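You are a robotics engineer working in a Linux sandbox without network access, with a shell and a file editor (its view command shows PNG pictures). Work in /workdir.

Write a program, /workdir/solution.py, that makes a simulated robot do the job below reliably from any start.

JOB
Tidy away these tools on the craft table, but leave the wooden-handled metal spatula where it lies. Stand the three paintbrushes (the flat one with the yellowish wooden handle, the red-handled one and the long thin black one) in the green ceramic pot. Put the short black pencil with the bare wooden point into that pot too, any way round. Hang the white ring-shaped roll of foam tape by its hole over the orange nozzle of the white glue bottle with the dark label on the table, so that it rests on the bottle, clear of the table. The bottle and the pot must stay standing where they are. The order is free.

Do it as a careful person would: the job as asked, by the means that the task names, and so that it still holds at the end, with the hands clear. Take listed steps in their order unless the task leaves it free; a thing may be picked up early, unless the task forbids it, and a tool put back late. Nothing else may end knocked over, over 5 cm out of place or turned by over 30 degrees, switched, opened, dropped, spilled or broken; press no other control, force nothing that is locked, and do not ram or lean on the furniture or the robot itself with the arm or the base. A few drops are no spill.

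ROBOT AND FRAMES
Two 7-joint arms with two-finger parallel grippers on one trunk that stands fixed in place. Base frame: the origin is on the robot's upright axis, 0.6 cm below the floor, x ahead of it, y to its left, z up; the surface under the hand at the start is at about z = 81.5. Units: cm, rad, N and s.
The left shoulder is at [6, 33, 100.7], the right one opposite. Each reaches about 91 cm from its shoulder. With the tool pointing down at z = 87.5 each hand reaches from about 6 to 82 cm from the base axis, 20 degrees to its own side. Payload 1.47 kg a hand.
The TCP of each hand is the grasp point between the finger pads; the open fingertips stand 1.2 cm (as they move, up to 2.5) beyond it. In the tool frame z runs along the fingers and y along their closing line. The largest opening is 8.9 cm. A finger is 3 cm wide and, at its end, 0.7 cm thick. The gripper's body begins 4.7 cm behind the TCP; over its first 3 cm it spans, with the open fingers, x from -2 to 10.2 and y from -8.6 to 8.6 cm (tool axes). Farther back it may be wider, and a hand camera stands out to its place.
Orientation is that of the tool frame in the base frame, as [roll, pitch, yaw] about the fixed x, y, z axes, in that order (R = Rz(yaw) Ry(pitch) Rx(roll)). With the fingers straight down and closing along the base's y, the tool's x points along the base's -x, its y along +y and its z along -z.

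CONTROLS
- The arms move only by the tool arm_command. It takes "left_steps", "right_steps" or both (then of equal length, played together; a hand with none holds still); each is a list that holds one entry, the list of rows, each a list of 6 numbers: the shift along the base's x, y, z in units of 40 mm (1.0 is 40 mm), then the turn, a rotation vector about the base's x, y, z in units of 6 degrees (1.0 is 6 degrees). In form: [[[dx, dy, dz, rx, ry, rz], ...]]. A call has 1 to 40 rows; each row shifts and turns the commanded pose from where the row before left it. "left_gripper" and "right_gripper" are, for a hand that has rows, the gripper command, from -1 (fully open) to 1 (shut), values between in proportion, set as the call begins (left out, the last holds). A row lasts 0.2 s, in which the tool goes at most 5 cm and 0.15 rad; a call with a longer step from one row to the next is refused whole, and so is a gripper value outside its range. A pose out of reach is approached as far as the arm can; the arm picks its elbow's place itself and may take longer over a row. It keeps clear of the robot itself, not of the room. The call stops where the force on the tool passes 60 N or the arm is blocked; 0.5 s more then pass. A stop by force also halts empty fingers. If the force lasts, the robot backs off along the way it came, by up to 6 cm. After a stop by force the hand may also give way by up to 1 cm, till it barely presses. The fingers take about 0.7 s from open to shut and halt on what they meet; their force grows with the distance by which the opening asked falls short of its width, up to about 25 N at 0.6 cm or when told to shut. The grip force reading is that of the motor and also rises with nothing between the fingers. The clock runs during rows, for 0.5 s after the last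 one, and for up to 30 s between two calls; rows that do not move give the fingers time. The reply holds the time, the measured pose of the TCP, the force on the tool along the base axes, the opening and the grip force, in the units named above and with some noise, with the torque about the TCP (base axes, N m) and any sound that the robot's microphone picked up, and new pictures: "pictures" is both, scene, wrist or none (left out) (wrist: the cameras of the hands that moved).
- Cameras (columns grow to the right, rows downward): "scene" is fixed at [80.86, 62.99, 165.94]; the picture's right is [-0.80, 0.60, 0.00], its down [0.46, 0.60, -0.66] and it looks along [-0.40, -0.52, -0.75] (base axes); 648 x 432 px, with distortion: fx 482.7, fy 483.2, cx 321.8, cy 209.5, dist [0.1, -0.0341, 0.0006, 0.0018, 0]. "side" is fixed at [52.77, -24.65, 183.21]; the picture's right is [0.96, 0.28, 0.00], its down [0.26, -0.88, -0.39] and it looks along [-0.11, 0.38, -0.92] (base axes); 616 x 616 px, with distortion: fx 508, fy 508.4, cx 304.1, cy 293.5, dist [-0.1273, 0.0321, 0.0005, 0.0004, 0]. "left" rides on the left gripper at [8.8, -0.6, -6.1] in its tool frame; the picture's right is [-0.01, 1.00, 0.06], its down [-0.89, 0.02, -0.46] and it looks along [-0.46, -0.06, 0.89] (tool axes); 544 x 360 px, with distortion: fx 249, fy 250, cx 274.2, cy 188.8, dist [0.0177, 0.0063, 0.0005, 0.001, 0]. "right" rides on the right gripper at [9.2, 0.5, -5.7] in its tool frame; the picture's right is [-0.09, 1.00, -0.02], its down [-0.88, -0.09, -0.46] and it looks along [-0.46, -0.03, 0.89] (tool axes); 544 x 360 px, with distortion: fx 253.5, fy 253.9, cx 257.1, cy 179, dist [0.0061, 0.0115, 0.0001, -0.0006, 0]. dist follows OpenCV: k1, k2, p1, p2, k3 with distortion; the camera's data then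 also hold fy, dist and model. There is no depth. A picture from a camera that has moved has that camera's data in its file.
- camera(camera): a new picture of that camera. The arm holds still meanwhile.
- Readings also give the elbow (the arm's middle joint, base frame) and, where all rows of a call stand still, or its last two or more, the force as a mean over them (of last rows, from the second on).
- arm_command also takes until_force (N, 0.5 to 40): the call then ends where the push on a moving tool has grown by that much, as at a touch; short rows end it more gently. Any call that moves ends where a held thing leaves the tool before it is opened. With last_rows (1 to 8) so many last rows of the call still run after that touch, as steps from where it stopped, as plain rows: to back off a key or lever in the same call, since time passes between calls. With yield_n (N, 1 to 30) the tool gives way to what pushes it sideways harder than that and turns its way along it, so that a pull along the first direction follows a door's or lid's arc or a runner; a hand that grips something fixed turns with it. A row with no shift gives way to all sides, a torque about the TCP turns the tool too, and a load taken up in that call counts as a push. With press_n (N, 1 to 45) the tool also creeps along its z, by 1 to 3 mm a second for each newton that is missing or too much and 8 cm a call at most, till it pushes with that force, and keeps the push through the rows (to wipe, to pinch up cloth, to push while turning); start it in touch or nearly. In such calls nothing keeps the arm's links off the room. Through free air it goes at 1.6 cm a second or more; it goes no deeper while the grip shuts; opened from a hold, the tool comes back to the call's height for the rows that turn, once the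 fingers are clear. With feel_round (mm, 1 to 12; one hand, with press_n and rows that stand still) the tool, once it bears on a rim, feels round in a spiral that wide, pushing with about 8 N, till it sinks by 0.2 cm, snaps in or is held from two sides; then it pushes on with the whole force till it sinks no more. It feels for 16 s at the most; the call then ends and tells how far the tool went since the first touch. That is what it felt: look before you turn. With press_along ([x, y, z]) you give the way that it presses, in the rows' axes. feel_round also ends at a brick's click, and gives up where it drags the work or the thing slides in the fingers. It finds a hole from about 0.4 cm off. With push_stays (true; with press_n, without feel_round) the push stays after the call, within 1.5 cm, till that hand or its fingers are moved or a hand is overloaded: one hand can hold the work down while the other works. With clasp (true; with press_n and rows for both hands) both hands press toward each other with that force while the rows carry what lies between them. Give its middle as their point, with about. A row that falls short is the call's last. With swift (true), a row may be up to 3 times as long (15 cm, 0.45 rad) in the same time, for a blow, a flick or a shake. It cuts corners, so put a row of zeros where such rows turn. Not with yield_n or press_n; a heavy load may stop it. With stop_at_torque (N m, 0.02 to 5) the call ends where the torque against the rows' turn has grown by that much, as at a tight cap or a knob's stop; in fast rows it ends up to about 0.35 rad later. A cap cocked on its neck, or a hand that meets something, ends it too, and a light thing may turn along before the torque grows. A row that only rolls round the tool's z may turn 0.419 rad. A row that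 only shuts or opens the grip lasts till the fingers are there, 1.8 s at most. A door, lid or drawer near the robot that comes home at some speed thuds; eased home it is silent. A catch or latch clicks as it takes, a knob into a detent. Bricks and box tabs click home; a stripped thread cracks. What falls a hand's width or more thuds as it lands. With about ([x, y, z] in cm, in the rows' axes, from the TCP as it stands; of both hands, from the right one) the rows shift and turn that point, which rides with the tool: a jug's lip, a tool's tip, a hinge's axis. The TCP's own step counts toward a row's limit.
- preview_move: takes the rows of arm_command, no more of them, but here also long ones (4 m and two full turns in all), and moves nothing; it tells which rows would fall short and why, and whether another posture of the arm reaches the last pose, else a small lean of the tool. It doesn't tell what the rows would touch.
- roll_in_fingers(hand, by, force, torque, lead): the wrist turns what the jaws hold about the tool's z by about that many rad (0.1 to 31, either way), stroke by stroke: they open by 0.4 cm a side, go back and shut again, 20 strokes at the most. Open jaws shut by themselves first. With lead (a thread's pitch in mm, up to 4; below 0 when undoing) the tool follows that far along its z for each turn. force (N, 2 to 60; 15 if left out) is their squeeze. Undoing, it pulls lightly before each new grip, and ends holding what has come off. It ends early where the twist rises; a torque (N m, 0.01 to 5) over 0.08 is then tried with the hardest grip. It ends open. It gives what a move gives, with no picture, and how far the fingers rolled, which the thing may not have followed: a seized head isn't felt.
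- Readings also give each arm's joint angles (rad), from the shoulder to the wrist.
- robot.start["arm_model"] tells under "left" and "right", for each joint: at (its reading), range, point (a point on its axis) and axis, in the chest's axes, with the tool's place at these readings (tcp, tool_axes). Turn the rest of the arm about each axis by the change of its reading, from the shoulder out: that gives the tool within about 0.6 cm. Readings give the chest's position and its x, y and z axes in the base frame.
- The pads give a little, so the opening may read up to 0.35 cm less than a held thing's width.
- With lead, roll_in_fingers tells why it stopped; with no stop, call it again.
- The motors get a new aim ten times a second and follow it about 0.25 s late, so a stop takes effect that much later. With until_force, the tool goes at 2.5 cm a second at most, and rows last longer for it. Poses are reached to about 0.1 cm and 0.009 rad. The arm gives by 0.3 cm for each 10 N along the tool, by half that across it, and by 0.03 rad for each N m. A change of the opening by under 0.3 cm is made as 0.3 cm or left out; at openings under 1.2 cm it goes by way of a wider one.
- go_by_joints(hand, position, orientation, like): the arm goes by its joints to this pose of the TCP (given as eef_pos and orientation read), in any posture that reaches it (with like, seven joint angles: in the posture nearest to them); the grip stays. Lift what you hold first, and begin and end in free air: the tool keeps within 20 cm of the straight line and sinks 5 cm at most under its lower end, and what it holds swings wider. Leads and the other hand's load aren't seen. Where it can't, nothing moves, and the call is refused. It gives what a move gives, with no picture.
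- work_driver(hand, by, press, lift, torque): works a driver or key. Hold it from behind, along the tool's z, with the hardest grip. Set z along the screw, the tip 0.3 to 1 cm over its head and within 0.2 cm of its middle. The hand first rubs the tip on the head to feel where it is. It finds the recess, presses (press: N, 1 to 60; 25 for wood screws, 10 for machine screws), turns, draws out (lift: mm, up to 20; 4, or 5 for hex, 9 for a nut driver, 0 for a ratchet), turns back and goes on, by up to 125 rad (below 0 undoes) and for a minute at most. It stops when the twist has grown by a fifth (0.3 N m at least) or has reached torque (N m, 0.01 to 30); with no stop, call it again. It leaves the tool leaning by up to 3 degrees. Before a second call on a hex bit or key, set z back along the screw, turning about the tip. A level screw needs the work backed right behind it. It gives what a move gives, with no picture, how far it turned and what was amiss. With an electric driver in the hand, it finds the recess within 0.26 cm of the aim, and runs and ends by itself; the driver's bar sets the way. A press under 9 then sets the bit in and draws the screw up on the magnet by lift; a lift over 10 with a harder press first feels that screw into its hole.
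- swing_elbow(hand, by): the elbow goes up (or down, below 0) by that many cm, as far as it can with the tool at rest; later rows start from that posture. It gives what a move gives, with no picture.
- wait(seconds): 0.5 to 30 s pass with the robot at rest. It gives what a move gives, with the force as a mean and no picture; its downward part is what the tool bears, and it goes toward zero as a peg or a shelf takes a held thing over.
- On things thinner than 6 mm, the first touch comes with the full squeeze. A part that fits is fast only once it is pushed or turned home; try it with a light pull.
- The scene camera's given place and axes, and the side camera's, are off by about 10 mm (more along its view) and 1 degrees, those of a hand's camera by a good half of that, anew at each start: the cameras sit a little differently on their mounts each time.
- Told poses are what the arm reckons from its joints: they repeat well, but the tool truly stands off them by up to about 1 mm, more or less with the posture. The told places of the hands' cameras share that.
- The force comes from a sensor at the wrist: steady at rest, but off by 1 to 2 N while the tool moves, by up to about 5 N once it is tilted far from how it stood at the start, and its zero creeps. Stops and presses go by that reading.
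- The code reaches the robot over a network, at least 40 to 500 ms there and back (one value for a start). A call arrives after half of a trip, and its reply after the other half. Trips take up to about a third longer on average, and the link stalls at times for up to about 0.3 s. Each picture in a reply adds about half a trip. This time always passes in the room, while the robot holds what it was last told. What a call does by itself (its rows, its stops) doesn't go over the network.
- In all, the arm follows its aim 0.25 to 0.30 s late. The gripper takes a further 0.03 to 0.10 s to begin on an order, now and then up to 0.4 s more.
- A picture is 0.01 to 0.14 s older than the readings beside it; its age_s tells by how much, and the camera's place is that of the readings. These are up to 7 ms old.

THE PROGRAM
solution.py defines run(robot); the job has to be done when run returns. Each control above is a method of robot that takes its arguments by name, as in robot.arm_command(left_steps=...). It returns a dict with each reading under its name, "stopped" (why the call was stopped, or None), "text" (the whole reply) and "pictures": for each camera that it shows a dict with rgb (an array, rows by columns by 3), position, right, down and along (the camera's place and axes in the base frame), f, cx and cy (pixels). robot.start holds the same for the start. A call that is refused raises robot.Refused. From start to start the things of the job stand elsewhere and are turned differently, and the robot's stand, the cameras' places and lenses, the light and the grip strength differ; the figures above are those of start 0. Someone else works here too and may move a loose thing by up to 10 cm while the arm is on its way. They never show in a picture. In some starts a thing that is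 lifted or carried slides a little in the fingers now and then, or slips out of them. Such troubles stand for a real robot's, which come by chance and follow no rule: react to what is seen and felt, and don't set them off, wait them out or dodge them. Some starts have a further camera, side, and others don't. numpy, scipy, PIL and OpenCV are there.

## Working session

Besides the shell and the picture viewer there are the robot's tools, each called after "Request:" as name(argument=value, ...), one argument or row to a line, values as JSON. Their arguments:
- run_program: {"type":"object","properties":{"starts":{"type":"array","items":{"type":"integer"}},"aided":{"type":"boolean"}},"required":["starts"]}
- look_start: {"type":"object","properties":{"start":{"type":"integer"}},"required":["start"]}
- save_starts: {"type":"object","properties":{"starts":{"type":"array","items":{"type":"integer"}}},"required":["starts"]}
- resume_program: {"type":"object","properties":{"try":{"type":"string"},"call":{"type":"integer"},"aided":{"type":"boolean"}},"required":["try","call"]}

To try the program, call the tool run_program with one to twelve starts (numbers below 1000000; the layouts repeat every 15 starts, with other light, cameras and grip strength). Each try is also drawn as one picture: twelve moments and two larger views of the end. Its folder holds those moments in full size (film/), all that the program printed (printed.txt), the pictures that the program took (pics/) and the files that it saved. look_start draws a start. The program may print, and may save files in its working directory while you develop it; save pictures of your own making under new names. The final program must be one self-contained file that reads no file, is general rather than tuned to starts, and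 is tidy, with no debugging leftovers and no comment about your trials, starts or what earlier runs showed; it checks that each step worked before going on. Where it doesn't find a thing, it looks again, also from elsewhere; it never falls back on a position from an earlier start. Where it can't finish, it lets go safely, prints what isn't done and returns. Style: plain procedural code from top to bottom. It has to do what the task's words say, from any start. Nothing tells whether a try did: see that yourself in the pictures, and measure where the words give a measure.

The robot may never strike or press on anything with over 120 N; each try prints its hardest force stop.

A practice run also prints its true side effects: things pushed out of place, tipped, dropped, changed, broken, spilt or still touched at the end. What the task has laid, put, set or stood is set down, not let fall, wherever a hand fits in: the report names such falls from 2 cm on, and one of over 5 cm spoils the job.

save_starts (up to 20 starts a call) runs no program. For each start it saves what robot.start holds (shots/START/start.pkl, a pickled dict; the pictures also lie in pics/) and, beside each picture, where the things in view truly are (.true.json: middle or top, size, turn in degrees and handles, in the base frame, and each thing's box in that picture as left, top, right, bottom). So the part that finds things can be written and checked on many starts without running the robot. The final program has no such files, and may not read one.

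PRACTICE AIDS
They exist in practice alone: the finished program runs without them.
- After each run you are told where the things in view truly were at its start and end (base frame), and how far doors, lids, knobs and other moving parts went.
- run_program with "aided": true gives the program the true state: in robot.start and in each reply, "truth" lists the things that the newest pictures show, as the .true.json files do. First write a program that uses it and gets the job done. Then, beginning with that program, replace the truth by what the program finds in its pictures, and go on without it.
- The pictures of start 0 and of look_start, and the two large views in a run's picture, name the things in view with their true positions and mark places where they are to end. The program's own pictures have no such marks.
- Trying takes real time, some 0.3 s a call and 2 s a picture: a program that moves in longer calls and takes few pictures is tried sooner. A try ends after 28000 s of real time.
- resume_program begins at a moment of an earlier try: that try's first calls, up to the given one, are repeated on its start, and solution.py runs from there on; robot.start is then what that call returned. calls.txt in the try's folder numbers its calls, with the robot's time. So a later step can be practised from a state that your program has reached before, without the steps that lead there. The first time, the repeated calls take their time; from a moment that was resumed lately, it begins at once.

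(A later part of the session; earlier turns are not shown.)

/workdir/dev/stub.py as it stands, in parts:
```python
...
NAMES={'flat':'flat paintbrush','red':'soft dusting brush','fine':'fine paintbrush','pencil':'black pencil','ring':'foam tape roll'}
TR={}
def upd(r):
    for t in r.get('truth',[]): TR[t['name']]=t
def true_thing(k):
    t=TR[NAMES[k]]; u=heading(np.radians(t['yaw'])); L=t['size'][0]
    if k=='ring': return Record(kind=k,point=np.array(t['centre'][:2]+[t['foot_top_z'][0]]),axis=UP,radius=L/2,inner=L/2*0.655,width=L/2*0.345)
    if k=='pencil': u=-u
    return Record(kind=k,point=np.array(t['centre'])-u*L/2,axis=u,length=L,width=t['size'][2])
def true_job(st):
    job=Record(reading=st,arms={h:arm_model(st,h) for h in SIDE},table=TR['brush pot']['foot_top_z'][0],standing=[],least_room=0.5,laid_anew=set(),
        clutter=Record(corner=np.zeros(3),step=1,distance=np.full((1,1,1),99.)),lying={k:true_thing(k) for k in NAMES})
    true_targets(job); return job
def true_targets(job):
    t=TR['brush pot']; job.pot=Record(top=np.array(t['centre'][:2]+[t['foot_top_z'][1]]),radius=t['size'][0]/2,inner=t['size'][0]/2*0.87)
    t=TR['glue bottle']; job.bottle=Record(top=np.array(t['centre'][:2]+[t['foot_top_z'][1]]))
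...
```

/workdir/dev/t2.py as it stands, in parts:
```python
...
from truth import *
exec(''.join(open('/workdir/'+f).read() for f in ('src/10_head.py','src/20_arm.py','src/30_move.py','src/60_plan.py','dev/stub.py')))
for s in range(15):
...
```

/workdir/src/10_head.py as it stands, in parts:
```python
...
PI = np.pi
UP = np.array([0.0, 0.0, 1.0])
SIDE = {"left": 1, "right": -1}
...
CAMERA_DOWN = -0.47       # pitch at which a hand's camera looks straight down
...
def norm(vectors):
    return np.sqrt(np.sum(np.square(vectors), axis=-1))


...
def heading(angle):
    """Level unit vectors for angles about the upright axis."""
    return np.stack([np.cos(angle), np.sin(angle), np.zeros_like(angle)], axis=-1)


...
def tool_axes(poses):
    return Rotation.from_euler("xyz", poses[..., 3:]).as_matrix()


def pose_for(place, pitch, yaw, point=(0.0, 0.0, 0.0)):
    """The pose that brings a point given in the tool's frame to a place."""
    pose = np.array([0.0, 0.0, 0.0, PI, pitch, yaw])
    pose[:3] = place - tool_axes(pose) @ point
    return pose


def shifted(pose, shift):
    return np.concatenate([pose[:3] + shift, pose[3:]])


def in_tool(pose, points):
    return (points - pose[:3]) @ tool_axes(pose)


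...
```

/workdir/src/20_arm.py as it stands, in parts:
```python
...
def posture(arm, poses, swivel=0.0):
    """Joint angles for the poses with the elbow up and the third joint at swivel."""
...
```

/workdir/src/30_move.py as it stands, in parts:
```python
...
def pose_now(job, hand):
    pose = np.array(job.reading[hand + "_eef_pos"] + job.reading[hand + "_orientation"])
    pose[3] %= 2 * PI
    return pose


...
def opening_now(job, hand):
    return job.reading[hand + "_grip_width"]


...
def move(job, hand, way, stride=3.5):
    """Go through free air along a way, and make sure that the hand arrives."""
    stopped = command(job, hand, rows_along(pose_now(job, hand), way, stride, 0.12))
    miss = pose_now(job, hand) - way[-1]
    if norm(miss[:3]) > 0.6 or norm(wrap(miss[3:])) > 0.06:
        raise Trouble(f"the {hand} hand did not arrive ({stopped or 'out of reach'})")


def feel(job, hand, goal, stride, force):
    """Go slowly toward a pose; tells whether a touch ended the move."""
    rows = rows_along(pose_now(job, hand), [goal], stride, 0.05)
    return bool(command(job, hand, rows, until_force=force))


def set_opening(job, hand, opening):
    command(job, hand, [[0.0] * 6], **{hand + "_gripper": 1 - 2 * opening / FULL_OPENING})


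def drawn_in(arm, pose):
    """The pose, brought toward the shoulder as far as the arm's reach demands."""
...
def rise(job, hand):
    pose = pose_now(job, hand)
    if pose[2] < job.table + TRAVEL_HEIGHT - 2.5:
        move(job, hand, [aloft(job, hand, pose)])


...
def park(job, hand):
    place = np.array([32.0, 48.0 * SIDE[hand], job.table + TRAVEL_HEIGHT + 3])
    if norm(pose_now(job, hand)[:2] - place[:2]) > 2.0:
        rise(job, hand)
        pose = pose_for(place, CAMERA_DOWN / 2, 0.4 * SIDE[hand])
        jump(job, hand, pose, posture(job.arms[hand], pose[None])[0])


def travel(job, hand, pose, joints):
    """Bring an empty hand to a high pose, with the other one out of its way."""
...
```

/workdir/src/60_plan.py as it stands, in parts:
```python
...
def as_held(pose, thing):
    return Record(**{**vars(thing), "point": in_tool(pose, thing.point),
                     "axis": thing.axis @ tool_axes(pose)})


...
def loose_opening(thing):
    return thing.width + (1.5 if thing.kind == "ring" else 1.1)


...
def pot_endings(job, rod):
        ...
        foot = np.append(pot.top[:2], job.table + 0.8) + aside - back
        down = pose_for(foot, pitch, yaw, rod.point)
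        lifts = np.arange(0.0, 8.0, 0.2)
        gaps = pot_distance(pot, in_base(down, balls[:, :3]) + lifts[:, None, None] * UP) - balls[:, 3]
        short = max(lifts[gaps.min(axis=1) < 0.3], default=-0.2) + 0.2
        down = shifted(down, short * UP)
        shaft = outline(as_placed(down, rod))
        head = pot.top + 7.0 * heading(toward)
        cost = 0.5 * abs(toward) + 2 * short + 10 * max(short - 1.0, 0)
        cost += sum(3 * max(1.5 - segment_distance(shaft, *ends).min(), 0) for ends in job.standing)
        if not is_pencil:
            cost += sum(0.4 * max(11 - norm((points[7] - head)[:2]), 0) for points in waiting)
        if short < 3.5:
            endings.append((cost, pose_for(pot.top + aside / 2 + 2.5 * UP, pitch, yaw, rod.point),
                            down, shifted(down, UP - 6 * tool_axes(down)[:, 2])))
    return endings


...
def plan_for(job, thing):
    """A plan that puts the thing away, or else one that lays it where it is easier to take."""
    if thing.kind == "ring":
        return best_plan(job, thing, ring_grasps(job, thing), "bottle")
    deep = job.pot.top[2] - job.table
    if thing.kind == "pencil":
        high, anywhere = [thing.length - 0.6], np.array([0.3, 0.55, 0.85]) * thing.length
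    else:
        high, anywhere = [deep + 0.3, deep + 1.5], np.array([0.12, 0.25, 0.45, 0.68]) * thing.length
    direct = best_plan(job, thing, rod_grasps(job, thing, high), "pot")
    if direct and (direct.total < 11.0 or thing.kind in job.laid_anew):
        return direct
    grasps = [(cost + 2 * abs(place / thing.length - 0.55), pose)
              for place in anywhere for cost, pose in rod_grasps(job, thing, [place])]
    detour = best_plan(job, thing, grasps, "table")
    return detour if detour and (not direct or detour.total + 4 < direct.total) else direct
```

```bash
cd /workdir/src; python3 - <<'E'
p='60_plan.py'; s=open(p).read()
s=s.replace("if direct and (direct.total < 11.0 or","if direct and (direct.cost < 4.0 or")
s=s.replace("(not direct or detour.total + 4 < direct.total)","(not direct or detour.cost + 1.5 < direct.cost)")
s=s.replace("if short < 3.5:","if short < 1.5:").replace(" + 2 * short + 10 * max(short - 1.0, 0)"," + 2 * short")
open(p,'w').write(s)
E
cat > ../dev/exp2.py <<'E'
LOG=[]
def print(*a):
    with open('dbg.txt','a') as f: builtins.print(*a,file=f)
def snap(job,cam,tag):
    r=job.robot.camera(camera=cam); upd(r)
    LOG.append(dict(tag=tag,pictures=r['pictures'],truth=r.get('truth'),all=dict(TR),reading={k:v for k,v in job.reading.items() if k not in('pictures','truth','arm_model')}))
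    return {t['name']:t for t in r.get('truth',[])}
def inhand(job,hand,k,held,tag):
    seen={}
    for c in ('scene',hand): seen.update(snap(job,c,f'{k} {tag} {hand}'))
    t=seen.get(NAMES[k]); p=pose_now(job,hand)
    mid=held.point+held.axis*(0.42 if k=='ring' else held.length/2)
    if t:
        off=in_tool(p,np.array(t['centre']))-mid
        print('  ','SLID' if norm(off)>0.35 else 'ok',k,tag,off.round(2),'tilt',t['tilt'],'exp',np.degrees(np.arcsin((tool_axes(p)@held.axis)[2])).round(),'axis',held.axis.round(1),'w',opening_now(job,hand),job.reading['t'])
def run(robot):
    st=robot.start; upd(st)
    LOG.append(dict(tag='start',pictures=st['pictures'],truth=st['truth'],all=dict(TR),reading={k:v for k,v in st.items() if k not in('pictures','truth')}))
    job=true_job(st); job.robot=robot
    try:
        for h in SIDE: park(job,h)
        zt=job.table
        for hand,s in (('right',-1),('left',1)):
            for x,y,z,pitch,yaw in [(46,26,35,-0.47,0),(38,8,25,-0.47,-0.9),(54,6,25,-0.47,0),(72,8,25,-0.55,0),(62,30,25,-0.47,0),(56,16,25,0.1,0),(42,28,25,-0.47,1.57)]:
                move(job,hand,[np.array([x,y*s,zt+z,PI,pitch,yaw*s])]); snap(job,hand,'survey')
            park(job,hand)
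        for k in ('ring','pencil','fine','flat','red'):
          for attempt in range(4):
            thing=job.lying[k]=true_thing(k); true_targets(job)
            p=plan_for(job,thing)
            if not p: print(k,'NO PLAN'); break
            hand=p.hand
            print(k,hand,p.target,'pitch',p.grasp[4],'cost',round(p.total,1),'T',job.reading['t'])
            try:
                travel(job,hand,p.top,p.top_joints)
                set_opening(job,hand,loose_opening(thing))
                move(job,hand,[p.hover]); snap(job,hand,f'{k} hover')
                if norm(true_thing(k).point-thing.point)>0.5: print('   MOVED',k,thing.point,true_thing(k).point); continue
                move(job,hand,[shifted(p.grasp,0.6*UP)],2.5)
                hit=feel(job,hand,shifted(p.grasp,-0.6*UP),0.08,3)
                print('   touch',hit,(pose_now(job,hand)-p.grasp)[:3].round(2))
                snap(job,hand,f'{k} down'); snap(job,'scene',f'{k} down')
                if norm(true_thing(k).point-thing.point)>0.5: print('   MOVED LATE',k,thing.point,true_thing(k).point); move(job,hand,[p.hover]); continue
                set_opening(job,hand,0); print('   shut',opening_now(job,hand),job.reading[hand+'_gripper_force'])
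                snap(job,hand,f'{k} shut')
                held=as_held(pose_now(job,hand),true_thing(k))
                move(job,hand,[p.hover],2.5); inhand(job,hand,k,held,'lifted')
                move(job,hand,p.way[:4]); inhand(job,hand,k,held,'over'); snap(job,'left' if hand=='right' else 'right',f'{k} watch')
                if p.target=='table': move(job,hand,[shifted(p.way[4],0.6*UP)],2.5)
                hit=feel(job,hand,p.way[4],0.1 if p.target=='table' else 0.45,3); print('   in',job.reading['stopped'],(pose_now(job,hand)-p.way[4])[:3].round(2)); inhand(job,hand,k,held,'in')
                z0=TR[NAMES[k]]['centre'][2]
                set_opening(job,hand,opening_now(job,hand)+(0.6 if k=='ring' else 1.1)); move(job,hand,[p.way[5]],2)
                rise(job,hand)
                if p.target!='table':
                    top=getattr(job,p.target).top
                    for dx in ((0,) if k in('ring','pencil') else (0,-9)):
                        ps=drawn_in(job.arms[hand],pose_for(np.append(top[:2],job.table+38)+[dx,0,0],CAMERA_DOWN,0.,[9,0,-6]))
                        if dx==0: travel(job,hand,ps,posture(job.arms[hand],ps[None])[0])
                        else: move(job,hand,[ps])
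                        snap(job,hand,f'{k} after')
                snap(job,'scene',f'{k} after')
                t=TR[NAMES[k]]; old=(job.pot.top,job.bottle.top); true_targets(job)
                print('   END',k,p.target,'fall',round(z0-t['centre'][2],1),'yaw',t['yaw'],'tilt',t['tilt'],(np.array(t['foot_top_z'])-job.table).round(1),'moved',norm(job.pot.top-old[0]).round(1),norm(job.bottle.top-old[1]).round(1))
                if p.target=='table': job.laid_anew.add(k); continue
                del job.lying[k]
                if k not in('ring','pencil'):
                    a=np.radians(t['tilt']); u=heading(np.radians(t['yaw']))*np.cos(a)+UP*np.sin(a); c=np.array(t['centre'])
                    job.standing.append((c-u*thing.length/2,c+u*thing.length/2))
                break
            except Trouble as e:
                print('   TROUBLE',k,e,opening_now(job,hand),(pose_now(job,hand)[:3]-job.table*UP).round(1),job.reading['t'],[l for l in job.reading['text'].split('\n') if 'sound' in l]); rise(job,hand); snap(job,'scene','trouble'); t=TR[NAMES[k]]; print('    TROUBLE',t['centre'],t['yaw'],t['tilt'])
    finally:
        pickle.dump(LOG,open('log.pkl','wb'))
E
cd /workdir; cat src/10_head.py src/20_arm.py src/30_move.py src/60_plan.py dev/stub.py dev/exp2.py > solution.py
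```

```text
(no output)
```

Request:
run_program(
  starts=[101,102,103,104,105,106,107,108,109,110],
  aided=true,
)

```text
start 101: the program ran to its end; ended at 324 s after 274 calls; force stops 0; side effects: none; picture: runs/009_start101/film.png
truly, at the start (base frame, cm): paste spatula middle [79.2, 1.7, 83.6], turned -151.0 degrees; flat paintbrush middle [63.2, -29.3, 83.3], turned -96.0 degrees; brush pot middle [43.8, -2.3, 87.9], turned -18.0 degrees; soft dusting brush middle [52.8, -25.9, 83.4], turned 34.0 degrees; fine paintbrush middle [77.0, 7.8, 83.2], turned 18.0 degrees; black pencil middle [40.2, -24.2, 83.2], turned 77.0 degrees; foam tape roll middle [52.2, 11.3, 83.3], turned 49.0 degrees; glue bottle middle [58.0, 21.8, 91.8], turned 123.0 degrees
truly, at the end (base frame, cm): paste spatula middle [79.2, 1.7, 83.6], turned -151.0 degrees; flat paintbrush middle [45.6, -3.9, 92.2], turned -46.0 degrees; brush pot middle [43.8, -2.3, 87.9], turned -18.0 degrees; soft dusting brush middle [44.3, -4.2, 91.5], turned -48.0 degrees; fine paintbrush middle [46.0, -1.3, 91.8], turned 56.0 degrees; black pencil middle [40.5, -24.2, 83.2], turned 77.0 degrees; foam tape roll middle [51.2, 12.1, 83.3], turned 49.0 degrees; glue bottle middle [58.0, 21.8, 91.8], turned 123.0 degrees

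start 102: the program ran to its end; ended at 250 s after 171 calls; force stops 1, the hardest at 60 N; side effects: none; picture: runs/009_start102/film.png
truly, at the start (base frame, cm): paste spatula middle [77.7, 4.6, 74.8], turned -153.0 degrees; flat paintbrush middle [61.9, -23.8, 74.6], turned -95.0 degrees; brush pot middle [44.1, -4.3, 78.6], turned 97.0 degrees; soft dusting brush middle [40.7, -18.5, 74.6], turned 6.0 degrees; fine paintbrush middle [75.9, 10.2, 74.4], turned 17.0 degrees; black pencil middle [40.6, -30.5, 74.5], turned -32.0 degrees; foam tape roll middle [56.3, 1.2, 74.5], turned -102.0 degrees; glue bottle middle [62.7, 19.6, 81.9], turned 74.0 degrees; clear wrapper middle [70.2, 12.8, 74.6], its own corners [[67.0, 13.4, 74.1], [67.5, 11.1, 74.1], [73.3, 12.8, 74.1], [73.0, 14.2, 74.2]], 72% lying open
truly, at the end (base frame, cm): paste spatula middle [77.7, 4.6, 74.8], turned -153.0 degrees; flat paintbrush middle [46.2, -5.1, 82.5], turned -17.0 degrees; brush pot middle [44.4, -3.8, 78.6], turned 98.0 degrees; soft dusting brush middle [43.2, -4.8, 81.7], turned -120.0 degrees; fine paintbrush middle [45.8, -2.5, 81.9], turned 61.0 degrees; black pencil middle [40.6, -30.7, 74.5], turned -33.0 degrees; foam tape roll middle [56.3, 1.2, 74.5], turned -102.0 degrees; glue bottle middle [62.7, 19.6, 81.9], turned 74.0 degrees

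start 103: the program ran to its end; ended at 259 s after 213 calls; force stops 0; side effects: brush is still touched; picture: runs/009_start103/film.png
truly, at the start (base frame, cm): paste spatula middle [77.4, 4.2, 74.6], turned -150.0 degrees; flat paintbrush middle [66.1, -22.8, 74.3], turned -76.0 degrees; brush pot middle [38.5, -4.0, 78.4], turned 168.0 degrees; soft dusting brush middle [50.9, -21.5, 74.4], turned -39.0 degrees; fine paintbrush middle [75.3, 9.6, 74.2], turned 20.0 degrees; black pencil middle [47.1, -2.4, 74.2], turned -19.0 degrees; foam tape roll middle [49.8, 16.0, 74.3], turned 31.0 degrees; glue bottle middle [54.7, 34.9, 82.1], turned 180.0 degrees
truly, at the end (base frame, cm): paste spatula middle [77.4, 4.2, 74.6], turned -150.0 degrees; flat paintbrush middle [39.5, -5.9, 82.2], turned -68.0 degrees; brush pot middle [38.5, -4.0, 78.4], turned 167.0 degrees; soft dusting brush middle [38.2, -5.8, 81.6], turned -64.0 degrees; fine paintbrush middle [31.5, 47.8, 106.4], turned 23.0 degrees; black pencil middle [54.2, 4.1, 74.2], turned -90.0 degrees; foam tape roll middle [50.1, 13.4, 74.3], turned 31.0 degrees; glue bottle middle [54.7, 34.9, 82.1], turned 180.0 degrees

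start 104: the program ran to its end; ended at 272 s after 204 calls; force stops 0; side effects: none; picture: runs/009_start104/film.png
truly, at the start (base frame, cm): paste spatula middle [71.3, 11.8, 73.3], turned -144.0 degrees; flat paintbrush middle [61.0, -17.7, 73.1], turned -87.0 degrees; brush pot middle [50.0, -2.2, 77.0], turned 103.0 degrees; soft dusting brush middle [47.1, -26.8, 73.2], turned 139.0 degrees; fine paintbrush middle [68.8, 16.9, 72.9], turned 25.0 degrees; black pencil middle [51.7, -16.1, 73.0], turned -18.0 degrees; foam tape roll middle [44.9, 12.3, 73.0], turned 108.0 degrees; glue bottle middle [55.0, 18.7, 80.5], turned 59.0 degrees; sponge middle [70.9, -23.8, 74.1]; small sorting dish middle [64.4, -2.1, 73.8], turned -115.0 degrees
truly, at the end (base frame, cm): paste spatula middle [71.3, 11.8, 73.3], turned -144.0 degrees; flat paintbrush middle [50.2, -4.3, 80.9], turned -58.0 degrees; brush pot middle [49.8, -2.2, 77.0], turned 103.0 degrees; soft dusting brush middle [51.6, -1.7, 80.4], turned -5.0 degrees; fine paintbrush middle [51.7, -2.6, 80.3], turned 9.0 degrees; black pencil middle [51.7, -16.0, 73.0], turned -17.0 degrees; foam tape roll middle [44.6, 11.1, 73.0], turned 108.0 degrees; glue bottle middle [55.0, 18.7, 80.5], turned 59.0 degrees; small sorting dish middle [64.4, -2.1, 73.8], turned -115.0 degrees; clear wrapper middle [62.9, 18.7, 73.1], its own corners [[59.7, 18.9, 72.7], [60.5, 16.7, 72.7], [65.9, 19.0, 72.7], [65.5, 20.3, 72.7]], 71% lying open

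start 105: the program ran to its end; ended at 362 s after 235 calls; force stops 0; side effects: none; picture: runs/009_start105/film.png
truly, at the start (base frame, cm): paste spatula middle [74.7, 19.0, 82.3], turned -140.0 degrees; flat paintbrush middle [38.5, -9.3, 81.9], turned 84.0 degrees; brush pot middle [57.5, -11.4, 86.4], turned 96.0 degrees; soft dusting brush middle [67.4, -13.7, 82.0], turned 102.0 degrees; fine paintbrush middle [71.4, 24.5, 81.8], turned 30.0 degrees; black pencil middle [54.6, 9.5, 81.8], turned -113.0 degrees; foam tape roll middle [47.6, 17.5, 81.9], turned 48.0 degrees; glue bottle middle [49.9, 43.0, 90.0], turned -149.0 degrees
truly, at the end (base frame, cm): paste spatula middle [74.7, 19.0, 82.3], turned -140.0 degrees; flat paintbrush middle [58.0, -13.7, 90.7], turned -97.0 degrees; brush pot middle [57.5, -11.4, 86.4], turned 96.0 degrees; soft dusting brush middle [59.1, -10.3, 90.0], turned -4.0 degrees; fine paintbrush middle [57.1, -13.4, 90.0], turned -100.0 degrees; black pencil middle [54.7, 9.4, 81.8], turned -114.0 degrees; foam tape roll middle [44.0, 18.7, 81.9], turned 46.0 degrees; glue bottle middle [49.9, 43.0, 90.0], turned -149.0 degrees; small sorting dish middle [69.9, 5.7, 82.9], turned -73.0 degrees; paper hat cutout middle [53.4, 64.0, 81.6], turned 142.0 degrees; sponge middle [77.6, -17.5, 83.1]; fox card middle [57.3, 60.2, 81.5], turned -34.0 degrees

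start 106: the program ran to its end; ended at 344 s after 215 calls; force stops 0; side effects: none; picture: runs/009_start106/film.png
truly, at the start (base frame, cm): paste spatula middle [79.8, -0.8, 84.9], turned -153.0 degrees; flat paintbrush middle [38.5, -24.8, 84.6], turned 79.0 degrees; brush pot middle [38.9, 4.4, 89.2], turned 42.0 degrees; soft dusting brush middle [64.4, -32.8, 84.7], turned 87.0 degrees; fine paintbrush middle [77.9, 5.5, 84.5], turned 16.0 degrees; black pencil middle [61.9, -7.9, 84.5], turned 96.0 degrees; foam tape roll middle [53.0, -2.6, 84.6], turned 151.0 degrees; glue bottle middle [62.1, 10.0, 93.4], turned -74.0 degrees
truly, at the end (base frame, cm): paste spatula middle [79.8, -0.8, 84.9], turned -153.0 degrees; flat paintbrush middle [38.3, 6.9, 93.6], turned 107.0 degrees; brush pot middle [39.0, 4.7, 89.2], turned 41.0 degrees; soft dusting brush middle [37.4, 5.8, 92.9], turned 110.0 degrees; fine paintbrush middle [40.9, 6.0, 93.1], turned 6.0 degrees; black pencil middle [61.7, -7.6, 84.5], turned 97.0 degrees; foam tape roll middle [53.1, -3.7, 84.6], turned 151.0 degrees; glue bottle middle [62.1, 10.0, 93.4], turned -74.0 degrees

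start 107: the program ran to its end; ended at 226 s after 193 calls; force stops 0; side effects: none; picture: runs/009_start107/film.png
truly, at the start (base frame, cm): paste spatula middle [76.6, 2.5, 72.4], turned -152.0 degrees; flat paintbrush middle [37.6, -29.7, 72.1], turned 83.0 degrees; brush pot middle [55.5, -29.1, 76.1], turned -24.0 degrees; soft dusting brush middle [62.4, -21.5, 72.2], turned 84.0 degrees; fine paintbrush middle [74.7, 8.0, 72.0], turned 18.0 degrees; black pencil middle [42.9, -13.5, 72.0], turned 96.0 degrees; foam tape roll middle [58.6, 7.2, 72.1], turned -153.0 degrees; glue bottle middle [63.5, 18.6, 79.2], turned -162.0 degrees; clear wrapper middle [69.0, 10.5, 72.2], its own corners [[65.9, 11.0, 71.7], [66.4, 8.7, 71.7], [72.1, 10.5, 71.7], [71.7, 12.0, 71.8]], 71% lying open
truly, at the end (base frame, cm): paste spatula middle [76.6, 2.5, 72.4], turned -152.0 degrees; flat paintbrush middle [55.2, -26.9, 80.1], turned 133.0 degrees; brush pot middle [55.6, -29.1, 76.1], turned -24.0 degrees; soft dusting brush middle [57.3, -29.5, 79.3], turned 21.0 degrees; fine paintbrush middle [57.3, -28.5, 79.4], turned 9.0 degrees; black pencil middle [43.2, -13.4, 72.0], turned 95.0 degrees; foam tape roll middle [58.5, 5.9, 72.1], turned -152.0 degrees; glue bottle middle [63.5, 18.6, 79.2], turned -162.0 degrees; sponge middle [69.1, -35.1, 73.2]; small sorting dish middle [71.1, -11.0, 72.9], turned -122.0 degrees

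start 108: the program ran to its end; ended at 292 s after 225 calls; force stops 0; side effects: none; picture: runs/009_start108/film.png
truly, at the start (base frame, cm): paste spatula middle [76.5, -2.3, 85.9], turned -153.0 degrees; flat paintbrush middle [42.4, -34.7, 85.6], turned 77.0 degrees; brush pot middle [47.1, -7.2, 90.3], turned 143.0 degrees; soft dusting brush middle [60.1, -31.0, 85.7], turned -80.0 degrees; fine paintbrush middle [74.5, 4.0, 85.5], turned 16.0 degrees; black pencil middle [33.6, 1.2, 85.5], turned 4.0 degrees; foam tape roll middle [36.4, 11.4, 85.6], turned 0.0 degrees; glue bottle middle [49.2, 11.7, 94.1], turned -35.0 degrees; clear wrapper middle [68.1, 7.2, 85.7], its own corners [[64.6, 8.2, 85.2], [64.9, 5.6, 85.2], [71.6, 7.2, 85.2], [71.5, 8.5, 85.2]], 70% lying open
truly, at the end (base frame, cm): paste spatula middle [76.5, -2.3, 85.9], turned -153.0 degrees; flat paintbrush middle [48.3, -9.3, 94.7], turned -39.0 degrees; brush pot middle [47.1, -7.2, 90.3], turned 143.0 degrees; soft dusting brush middle [49.0, -7.5, 93.9], turned -42.0 degrees; fine paintbrush middle [48.7, -8.5, 94.0], turned -42.0 degrees; black pencil middle [47.0, -8.0, 89.6], turned -176.0 degrees; foam tape roll middle [38.1, 8.8, 85.6], turned 0.0 degrees; glue bottle middle [49.2, 11.7, 94.1], turned -35.0 degrees

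start 109: the program ran to its end; ended at 249 s after 200 calls; force stops 0; side effects: brush on the floor; brush was dropped, not set down; picture: runs/009_start109/film.png
truly, at the start (base frame, cm): paste spatula middle [72.7, -0.8, 75.7], turned -152.0 degrees; flat paintbrush middle [59.3, -30.4, 75.4], turned -82.0 degrees; brush pot middle [55.5, -4.8, 79.6], turned -22.0 degrees; soft dusting brush middle [37.4, -19.1, 75.5], turned -22.0 degrees; fine paintbrush middle [70.7, 4.9, 75.3], turned 18.0 degrees; black pencil middle [36.7, 8.8, 75.3], turned -172.0 degrees; foam tape roll middle [37.5, -2.8, 75.4], turned -178.0 degrees; glue bottle middle [46.3, 13.0, 83.0], turned 4.0 degrees; clear wrapper middle [65.5, 6.4, 75.7], its own corners [[64.0, 8.9, 75.6], [62.6, 6.5, 75.1], [67.5, 5.8, 76.0], [68.6, 5.0, 76.3]], 62% lying open; small sorting dish middle [62.7, -16.7, 76.2], turned -82.0 degrees
truly, at the end (base frame, cm): paste spatula middle [72.7, -0.8, 75.7], turned -152.0 degrees; flat paintbrush middle [56.2, -6.9, 83.5], turned -84.0 degrees; brush pot middle [55.5, -4.8, 79.6], turned -22.0 degrees; soft dusting brush middle [56.6, -3.6, 82.8], turned 21.0 degrees; fine paintbrush middle [24.5, -7.0, 4.0], turned 162.0 degrees; black pencil middle [33.7, -12.3, 75.3], turned -179.0 degrees; foam tape roll middle [37.6, -3.1, 75.4], turned -178.0 degrees; glue bottle middle [46.3, 13.0, 83.0], turned 4.0 degrees; small sorting dish middle [62.7, -16.7, 76.2], turned -82.0 degrees; clear wrapper middle [65.6, 6.4, 75.7], its own corners [[64.0, 8.9, 75.6], [62.6, 6.5, 75.1], [67.5, 5.8, 76.0], [68.6, 5.0, 76.3]], 62% lying open; snow paint jar lid middle [76.3, -20.0, 81.0], turned -135.0 degrees

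start 110: the program ran to its end; ended at 345 s after 227 calls; force stops 0; side effects: none; picture: runs/009_start110/film.png
truly, at the start (base frame, cm): paste spatula middle [84.6, 5.2, 80.7], turned -149.0 degrees; flat paintbrush middle [57.9, -19.6, 80.4], turned -109.0 degrees; brush pot middle [57.0, -5.0, 84.9], turned 170.0 degrees; soft dusting brush middle [71.9, -23.9, 80.5], turned -67.0 degrees; fine paintbrush middle [82.4, 11.1, 80.3], turned 20.0 degrees; black pencil middle [41.9, -18.4, 80.3], turned 106.0 degrees; foam tape roll middle [50.4, 3.1, 80.4], turned 92.0 degrees; glue bottle middle [53.7, 14.0, 88.3], turned -162.0 degrees
truly, at the end (base frame, cm): paste spatula middle [84.6, 5.2, 80.7], turned -149.0 degrees; flat paintbrush middle [58.6, -6.6, 89.0], turned -43.0 degrees; brush pot middle [57.0, -5.0, 84.9], turned 170.0 degrees; soft dusting brush middle [57.4, -6.9, 88.4], turned -41.0 degrees; fine paintbrush middle [59.4, -4.5, 88.8], turned 33.0 degrees; black pencil middle [42.0, -18.3, 80.3], turned 105.0 degrees; foam tape roll middle [49.9, 4.4, 80.4], turned 91.0 degrees; glue bottle middle [53.7, 14.0, 88.3], turned -162.0 degrees
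```

```bash
cd /workdir; for d in runs/009_start*; do echo == $d; grep "SLID\|MOVED\|TROUBLE\|NO PLAN" $d/dbg.txt | tr -s ' '; grep "  in " $d/dbg.txt | grep -v None; grep END $d/dbg.txt | awk '{printf "%s/%s f%s m%s,%s; ", $2,$3,$5,$(NF-1),$NF}'; echo; done
```

```text
== runs/009_start101
 TROUBLE ring the left hand did not arrive (stopped in row 3 (left hand): the held thing left the tool; the commanded pose is now the measured one) 0.0 [48.7 13.2 7.8] 61.3 []
 TROUBLE [52.1, 11.5, 83.3] 49.0 0
 TROUBLE ring the left hand did not arrive (stopped in row 3 (left hand): the held thing left the tool; the commanded pose is now the measured one) 0.0 [48.7 13.5 7.8] 72.8 []
 TROUBLE [51.9, 12.0, 83.3] 49.0 0
 TROUBLE ring the left hand did not arrive (stopped in row 3 (left hand): the held thing left the tool; the commanded pose is now the measured one) 0.0 [47.9 12.1 8.3] 87.0 []
 TROUBLE [51.2, 11.6, 83.3] 50.0 0
 TROUBLE ring the left hand did not arrive (stopped in row 3 (left hand): the held thing left the tool; the commanded pose is now the measured one) 0.0 [49.2 15. 7.8] 99.9 []
 TROUBLE [51.2, 12.1, 83.3] 49.0 0
 SLID pencil lifted [ 2.12 -0.26 8.38] tilt 27 exp -0.0 axis [ 1. -0. -0.2] w 0.0 117.4
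 SLID pencil over [-16.33 21.89 6.27] tilt 27 exp 64.0 axis [ 1. -0. -0.2] w 0.0 122.5
 SLID pencil in [-5.67 21.94 0.54] tilt 27 exp 64.0 axis [ 1. -0. -0.2] w 0.0 128.8
 TROUBLE red the right hand did not arrive (stopped in row 18 (right hand): the held thing left the tool; the commanded pose is now the measured one) 0.0 [ 47.8 -14.3 34.9] 250.9 []
 TROUBLE [42.6, -8.8, 83.6] 24.0 62
 MOVED red [ 34.28673634 -12.50130345 83.6 ] [ 33.85251857 -11.20829994 83.4 ]
   in stopped in row 6 (right hand): the force on the tool changed by as much as was asked; the commanded pose now lies on the row's line, as far along as the tool got [ 0.   -0.01  0.06]
   in stopped in row 27 (right hand): the force on the tool changed by as much as was asked; the commanded pose now lies on the row's line, as far along as the tool got [0.04 0.06 0.11]
pencil/pot f0.0 m0.0,0.0; fine/table f0.0 m0.0,0.0; fine/pot f1.1 m0.0,0.0; flat/pot f0.9 m0.0,0.0; red/table f0.0 m0.0,0.0; red/pot f0.7 m0.0,0.0; 
== runs/009_start102
 SLID ring lifted [-3.75 -0.01 7.3 ] tilt 0 exp 90.0 axis [ 0.4 0. -0.9] w 0.0 71.3
 SLID ring over [-24.92 3.29 6.43] tilt 0 exp 89.0 axis [ 0.4 0. -0.9] w 0.0 74.6
 SLID ring in [-21.56 3.16 -0.08] tilt 0 exp 89.0 axis [ 0.4 0. -0.9] w 0.0 79.4
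 SLID pencil lifted [2.25 0.03 8.45] tilt 45 exp -0.0 axis [ 1. 0. -0.2] w 0.0 104.7
 SLID pencil over [-14.8 26.62 5.32] tilt 45 exp 64.0 axis [ 1. 0. -0.2] w 0.0 114.2
 SLID pencil in [-5.61 26.48 0.08] tilt 45 exp 64.0 axis [ 1. 0. -0.2] w 0.0 120.8
 TROUBLE fine the left hand did not arrive (out of reach) 1.67 [38. -7.7 12.5] 158.6 []
 TROUBLE [45.3, -2.9, 81.9] 40.0 63
fine NO PLAN
   in stopped in row 24 (left hand): the force on the tool changed by as much as was asked; the commanded pose now lies on the row's line, as far along as the tool got [-0.03 -0.1   0.2 ]
ring/bottle f0.0 m0.0,0.0; pencil/pot f0.0 m0.0,0.0; flat/pot f1.1 m0.0,0.0; red/pot f0.9 m0.6,0.0; 
== runs/009_start103
 TROUBLE ring the left hand did not arrive (stopped in row 3 (left hand): the held thing left the tool; the commanded pose is now the measured one) 0.0 [47.7 13. 7.7] 61.2 []
 TROUBLE [49.9, 15.1, 74.3] 30.0 0
 TROUBLE ring the left hand did not arrive (stopped in row 3 (left hand): the held thing left the tool; the commanded pose is now the measured one) 0.0 [47.8 12. 7.7] 73.3 []
 TROUBLE [49.9, 14.2, 74.3] 30.0 0
 SLID ring lifted [-3.64 -0.13 7.25] tilt 0 exp 90.0 axis [ 0.4 0. -0.9] w 0.0 86.2
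 SLID ring over [-21.25 15.1 8.79] tilt 0 exp 90.0 axis [ 0.4 0. -0.9] w 0.0 89.4
 SLID ring in [-18.08 14.95 2.32] tilt 0 exp 90.0 axis [ 0.4 0. -0.9] w 0.0 94.0
 SLID pencil lifted [2.14 0.18 8.46] tilt 9 exp -0.0 axis [ 1. -0. -0.3] w 0.0 143.0
 SLID pencil over [-2.77 -8.53 20.06] tilt 9 exp 65.0 axis [ 1. -0. -0.3] w 0.0 148.2
 SLID pencil in [ 6.69 -8.21 14.71] tilt 9 exp 65.0 axis [ 1. -0. -0.3] w 0.0 154.5
 TROUBLE fine the left hand did not arrive (out of reach) 0.59 [39.2 -4.3 20.9] 180.0 []
 TROUBLE [39.8, -4.3, 103.4] 23.0 22
fine NO PLAN
ring/bottle f0.0 m0.0,0.0; pencil/table f0.0 m0.0,0.0; pencil/pot f0.0 m0.0,0.0; flat/pot f1.1 m0.1,0.0; red/pot f0.6 m0.1,0.0; 
== runs/009_start104
 TROUBLE ring the left hand did not arrive (stopped in row 3 (left hand): the held thing left the tool; the commanded pose is now the measured one) 0.0 [41.2 12. 7.9] 66.1 []
 TROUBLE [44.2, 12.6, 73.0] 107.0 0
 TROUBLE ring the left hand did not arrive (stopped in row 3 (left hand): the held thing left the tool; the commanded pose is now the measured one) 0.0 [43.9 9. 7.8] 80.1 []
 TROUBLE [44.7, 11.7, 73.0] 107.0 0
 TROUBLE ring the left hand did not arrive (stopped in row 3 (left hand): the held thing left the tool; the commanded pose is now the measured one) 0.0 [41.1 11.5 7.8] 94.7 []
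 TROUBLE [43.9, 12.2, 73.0] 107.0 0
 TROUBLE ring the left hand did not arrive (stopped in row 3 (left hand): the held thing left the tool; the commanded pose is now the measured one) 0.0 [43.5 8.7 7.8] 108.5 []
 TROUBLE [44.6, 11.1, 73.0] 108.0 0
 SLID pencil lifted [ 2.36 -0. 8.41] tilt 27 exp -1.0 axis [ 1. -0. -0.2] w 0.0 129.6
 SLID pencil over [-19.54 8.34 -0.66] tilt 27 exp 64.0 axis [ 1. -0. -0.2] w 0.0 135.2
 SLID pencil in [-10.2 8.21 -5.99] tilt 27 exp 64.0 axis [ 1. -0. -0.2] w 0.0 141.3
   in stopped in row 24 (left hand): the force on the tool changed by as much as was asked; the commanded pose now lies on the row's line, as far along as the tool got [0.19 0.02 0.11]
pencil/pot f0.0 m0.0,0.0; fine/pot f0.8 m0.0,0.0; flat/pot f0.8 m0.0,0.0; red/pot f0.4 m0.2,0.0; 
== runs/009_start105
 MOVED LATE ring [47.6 17.5 81.5] [41.4 20.1 81.5]
 TROUBLE ring the left hand did not arrive (stopped in row 3 (left hand): the held thing left the tool; the commanded pose is now the measured one) 0.0 [43.2 16.8 7.8] 93.6 []
 TROUBLE [42.0, 19.8, 81.9] 46.0 0
 TROUBLE ring the left hand did not arrive (stopped in row 3 (left hand): the held thing left the tool; the commanded pose is now the measured one) 0.0 [43.8 16.4 7.8] 110.7 []
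 TROUBLE [42.8, 19.4, 81.9] 46.0 0
 TROUBLE ring the left hand did not arrive (stopped in row 3 (left hand): the held thing left the tool; the commanded pose is now the measured one) 0.0 [44.5 16. 7.8] 126.6 []
 TROUBLE [44.0, 18.7, 81.9] 46.0 0
 TROUBLE pencil the left hand did not arrive (stopped in row 3 (left hand): the held thing left the tool; the commanded pose is now the measured one) 0.0 [56.6 14.6 7.7] 144.6 []
 TROUBLE [54.6, 9.5, 81.8] -114.0 9
 SLID pencil lifted [2.15 0.09 8.37] tilt 9 exp 0.0 axis [ 1. 0. -0.2] w 0.0 162.1
 SLID pencil over [-15.6 -20.85 6.68] tilt 9 exp 64.0 axis [ 1. 0. -0.2] w 0.0 167.7
 SLID pencil in [ -5.27 -20.81 0.98] tilt 9 exp 64.0 axis [ 1. 0. -0.2] w 0.0 175.8
pencil/pot f0.0 m0.0,0.0; fine/pot f1.2 m0.0,0.0; flat/pot f1.0 m0.0,0.0; red/table f0.1 m0.0,0.0; red/pot f0.7 m0.0,0.0; 
== runs/009_start106
 TROUBLE ring the left hand did not arrive (stopped in row 3 (left hand): the held thing left the tool; the commanded pose is now the measured one) 0.0 [51. -6.1 7.7] 77.2 []
 TROUBLE [53.1, -3.1, 84.6] 151.0 0
 SLID ring lifted [-3.8 -0.13 7.13] tilt 0 exp 90.0 axis [ 0.5 -0. -0.9] w 0.0 93.8
 SLID ring over [-17.12 12.44 13.28] tilt 0 exp 89.0 axis [ 0.5 -0. -0.9] w 0.0 98.4
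 SLID ring in [-13.39 12.7 6.23] tilt 0 exp 90.0 axis [ 0.5 -0. -0.9] w 0.0 104.7
 SLID pencil lifted [ 2.23 -0.21 8.38] tilt 27 exp 0.0 axis [ 1. -0. -0.2] w 0.0 135.8
 SLID pencil over [ 0.86 11.89 26.33] tilt 27 exp 64.0 axis [ 1. -0. -0.2] w 0.0 141.9
 SLID pencil in [11.43 11.79 20.54] tilt 27 exp 64.0 axis [ 1. -0. -0.2] w 0.0 149.9
 SLID red over [0.14 0.04 0.45] tilt 77 exp 71.0 axis [ 1. -0. -0.2] w 1.01 322.1
 SLID red in [ 0.13 -0.02 0.57] tilt 77 exp 71.0 axis [ 1. -0. -0.2] w 1.01 330.3
   in stopped in row 27 (right hand): the force on the tool changed by as much as was asked; the commanded pose now lies on the row's line, as far along as the tool got [-0.2  -0.06 -0.1 ]
   in stopped in row 27 (right hand): the force on the tool changed by as much as was asked; the commanded pose now lies on the row's line, as far along as the tool got [0.03 0.24 0.36]
ring/bottle f0.0 m0.0,0.0; pencil/pot f0.0 m0.0,0.0; fine/table f0.1 m0.0,0.0; fine/pot f1.1 m0.0,0.0; flat/pot f0.9 m0.1,0.0; red/pot f0.8 m0.4,0.0; 
== runs/009_start107
 TROUBLE ring the left hand did not arrive (stopped in row 3 (left hand): the held thing left the tool; the commanded pose is now the measured one) 0.0 [56.6 4.4 7.9] 58.3 []
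 TROUBLE [58.6, 6.4, 72.1] -152.0 0
 SLID ring lifted [-3.46 0.12 7.28] tilt 0 exp 89.0 axis [ 0.5 0. -0.9] w 0.0 70.1
 SLID ring over [-11.84 11.89 12.18] tilt 0 exp 90.0 axis [ 0.5 0. -0.9] w 0.0 72.6
 SLID ring in [-8.4 11.83 6.26] tilt 0 exp 89.0 axis [ 0.5 0. -0.9] w 0.0 76.6
 SLID pencil lifted [2.23 0.02 8.47] tilt 63 exp -0.0 axis [ 1. 0. -0.2] w 0.0 95.7
 SLID pencil over [-23.38 -10.27 -4.96] tilt 63 exp 64.0 axis [ 1. 0. -0.2] w 0.0 100.4
 SLID pencil in [-13.96 -10.24 -10.13] tilt 63 exp 64.0 axis [ 1. 0. -0.2] w 0.0 106.0
 TROUBLE fine the left hand did not arrive (out of reach) 1.69 [ 48.5 -27.7 12.3] 138.7 []
 TROUBLE [57.2, -29.9, 79.4] -13.0 58
fine NO PLAN
 MOVED LATE flat [ 36.52145631 -38.48403344 72.1 ] [ 38.3749231 -38.50151877 72.1 ]
   in stopped in row 23 (right hand): the force on the tool changed by as much as was asked; the commanded pose now lies on the row's line, as far along as the tool got [-0.17  0.07  0.93]
ring/bottle f0.0 m0.0,0.0; pencil/pot f0.0 m0.0,0.0; flat/pot f1.9 m0.0,0.0; red/pot f0.6 m0.1,0.0; 
== runs/009_start108
 TROUBLE ring the left hand did not arrive (stopped in row 3 (left hand): the held thing left the tool; the commanded pose is now the measured one) 0.0 [36.4 7.5 8.4] 65.2 []
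 TROUBLE [36.9, 10.6, 85.6] 0.0 0
 TROUBLE ring the left hand did not arrive (stopped in row 3 (left hand): the held thing left the tool; the commanded pose is now the measured one) 0.0 [36.8 6.7 8.3] 77.8 []
 TROUBLE [37.3, 10.1, 85.6] 0.0 0
 TROUBLE ring the left hand did not arrive (stopped in row 3 (left hand): the held thing left the tool; the commanded pose is now the measured one) 0.0 [37.2 6.2 7.8] 90.6 []
 TROUBLE [37.6, 9.5, 85.6] 0.0 0
 TROUBLE ring the left hand did not arrive (stopped in row 3 (left hand): the held thing left the tool; the commanded pose is now the measured one) 0.0 [37.5 5.6 8.3] 104.2 []
 TROUBLE [38.1, 8.8, 85.6] 0.0 0
   in stopped in row 28 (right hand): the force on the tool changed by as much as was asked; the commanded pose now lies on the row's line, as far along as the tool got [0.02 0.1  0.06]
pencil/pot f0.8 m0.0,0.0; fine/table f0.0 m0.0,0.0; fine/pot f1.0 m0.0,0.0; flat/pot f0.9 m0.0,0.0; red/pot f0.8 m0.0,0.0; 
== runs/009_start109
 SLID ring lifted [-3.63 -0.01 7.4 ] tilt 0 exp 90.0 axis [ 0.5 -0. -0.9] w 0.0 61.6
 SLID ring over [-21.91 8.74 8.4 ] tilt 0 exp 90.0 axis [ 0.5 -0. -0.9] w 0.0 64.5
 SLID ring in [-18.55 8.71 1.87] tilt 0 exp 90.0 axis [ 0.5 -0. -0.9] w 0.0 68.9
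 MOVED LATE pencil [ 35.7 -12. 75.3] [ 29.3 -12.1 75.3]
 SLID pencil lifted [ 2.26 -0.01 8.45] tilt 45 exp -0.0 axis [ 1. -0. -0.2] w 0.0 135.7
 SLID pencil over [-27.16 7.02 -8.44] tilt 45 exp 64.0 axis [ 1. -0. -0.2] w 0.0 139.3
 SLID pencil in [-17.23 7.35 -13.75] tilt 45 exp 64.0 axis [ 1. -0. -0.2] w 0.0 145.4
 TROUBLE fine the left hand did not arrive (out of reach) 0.61 [56.3 -5.2 21.2] 169.3 []
 TROUBLE [56.7, -5.2, 104.4] 22.0 23
fine NO PLAN
ring/bottle f0.0 m0.0,0.0; pencil/table f0.1 m0.0,0.0; pencil/pot f0.0 m0.0,0.0; flat/pot f1.0 m0.0,0.0; red/pot f0.9 m0.0,0.0; 
== runs/009_start110
 TROUBLE ring the left hand did not arrive (stopped in row 3 (left hand): the held thing left the tool; the commanded pose is now the measured one) 0.0 [48.3 6.2 7.8] 79.5 []
 TROUBLE [50.5, 3.8, 80.4] 91.0 0
 TROUBLE ring the left hand did not arrive (stopped in row 3 (left hand): the held thing left the tool; the commanded pose is now the measured one) 0.0 [46.8 3.6 7.8] 96.4 []
 TROUBLE [49.8, 4.2, 80.4] 91.0 0
 TROUBLE ring the left hand did not arrive (stopped in row 3 (left hand): the held thing left the tool; the commanded pose is now the measured one) 0.0 [47.8 1.1 8.3] 113.5 []
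 TROUBLE [50.0, 3.5, 80.4] 91.0 0
 TROUBLE ring the left hand did not arrive (stopped in row 3 (left hand): the held thing left the tool; the commanded pose is now the measured one) 0.0 [48. 6.6 8.2] 131.2 []
 TROUBLE [49.9, 4.4, 80.4] 91.0 0
 SLID pencil lifted [ 2.23 -0. 8.41] tilt 27 exp -0.0 axis [ 1. 0. -0.2] w 0.0 153.0
 SLID pencil over [-23.3 13.58 -2.66] tilt 27 exp 64.0 axis [ 1. 0. -0.2] w 0.0 158.8
 SLID pencil in [-12.99 13.66 -8.5 ] tilt 27 exp 64.0 axis [ 1. 0. -0.2] w 0.0 166.6
pencil/pot f0.0 m0.0,0.0; fine/table f0.0 m0.0,0.0; fine/pot f1.1 m0.0,0.0; flat/pot f1.0 m0.0,0.0; red/pot f0.7 m0.0,0.0; 
```

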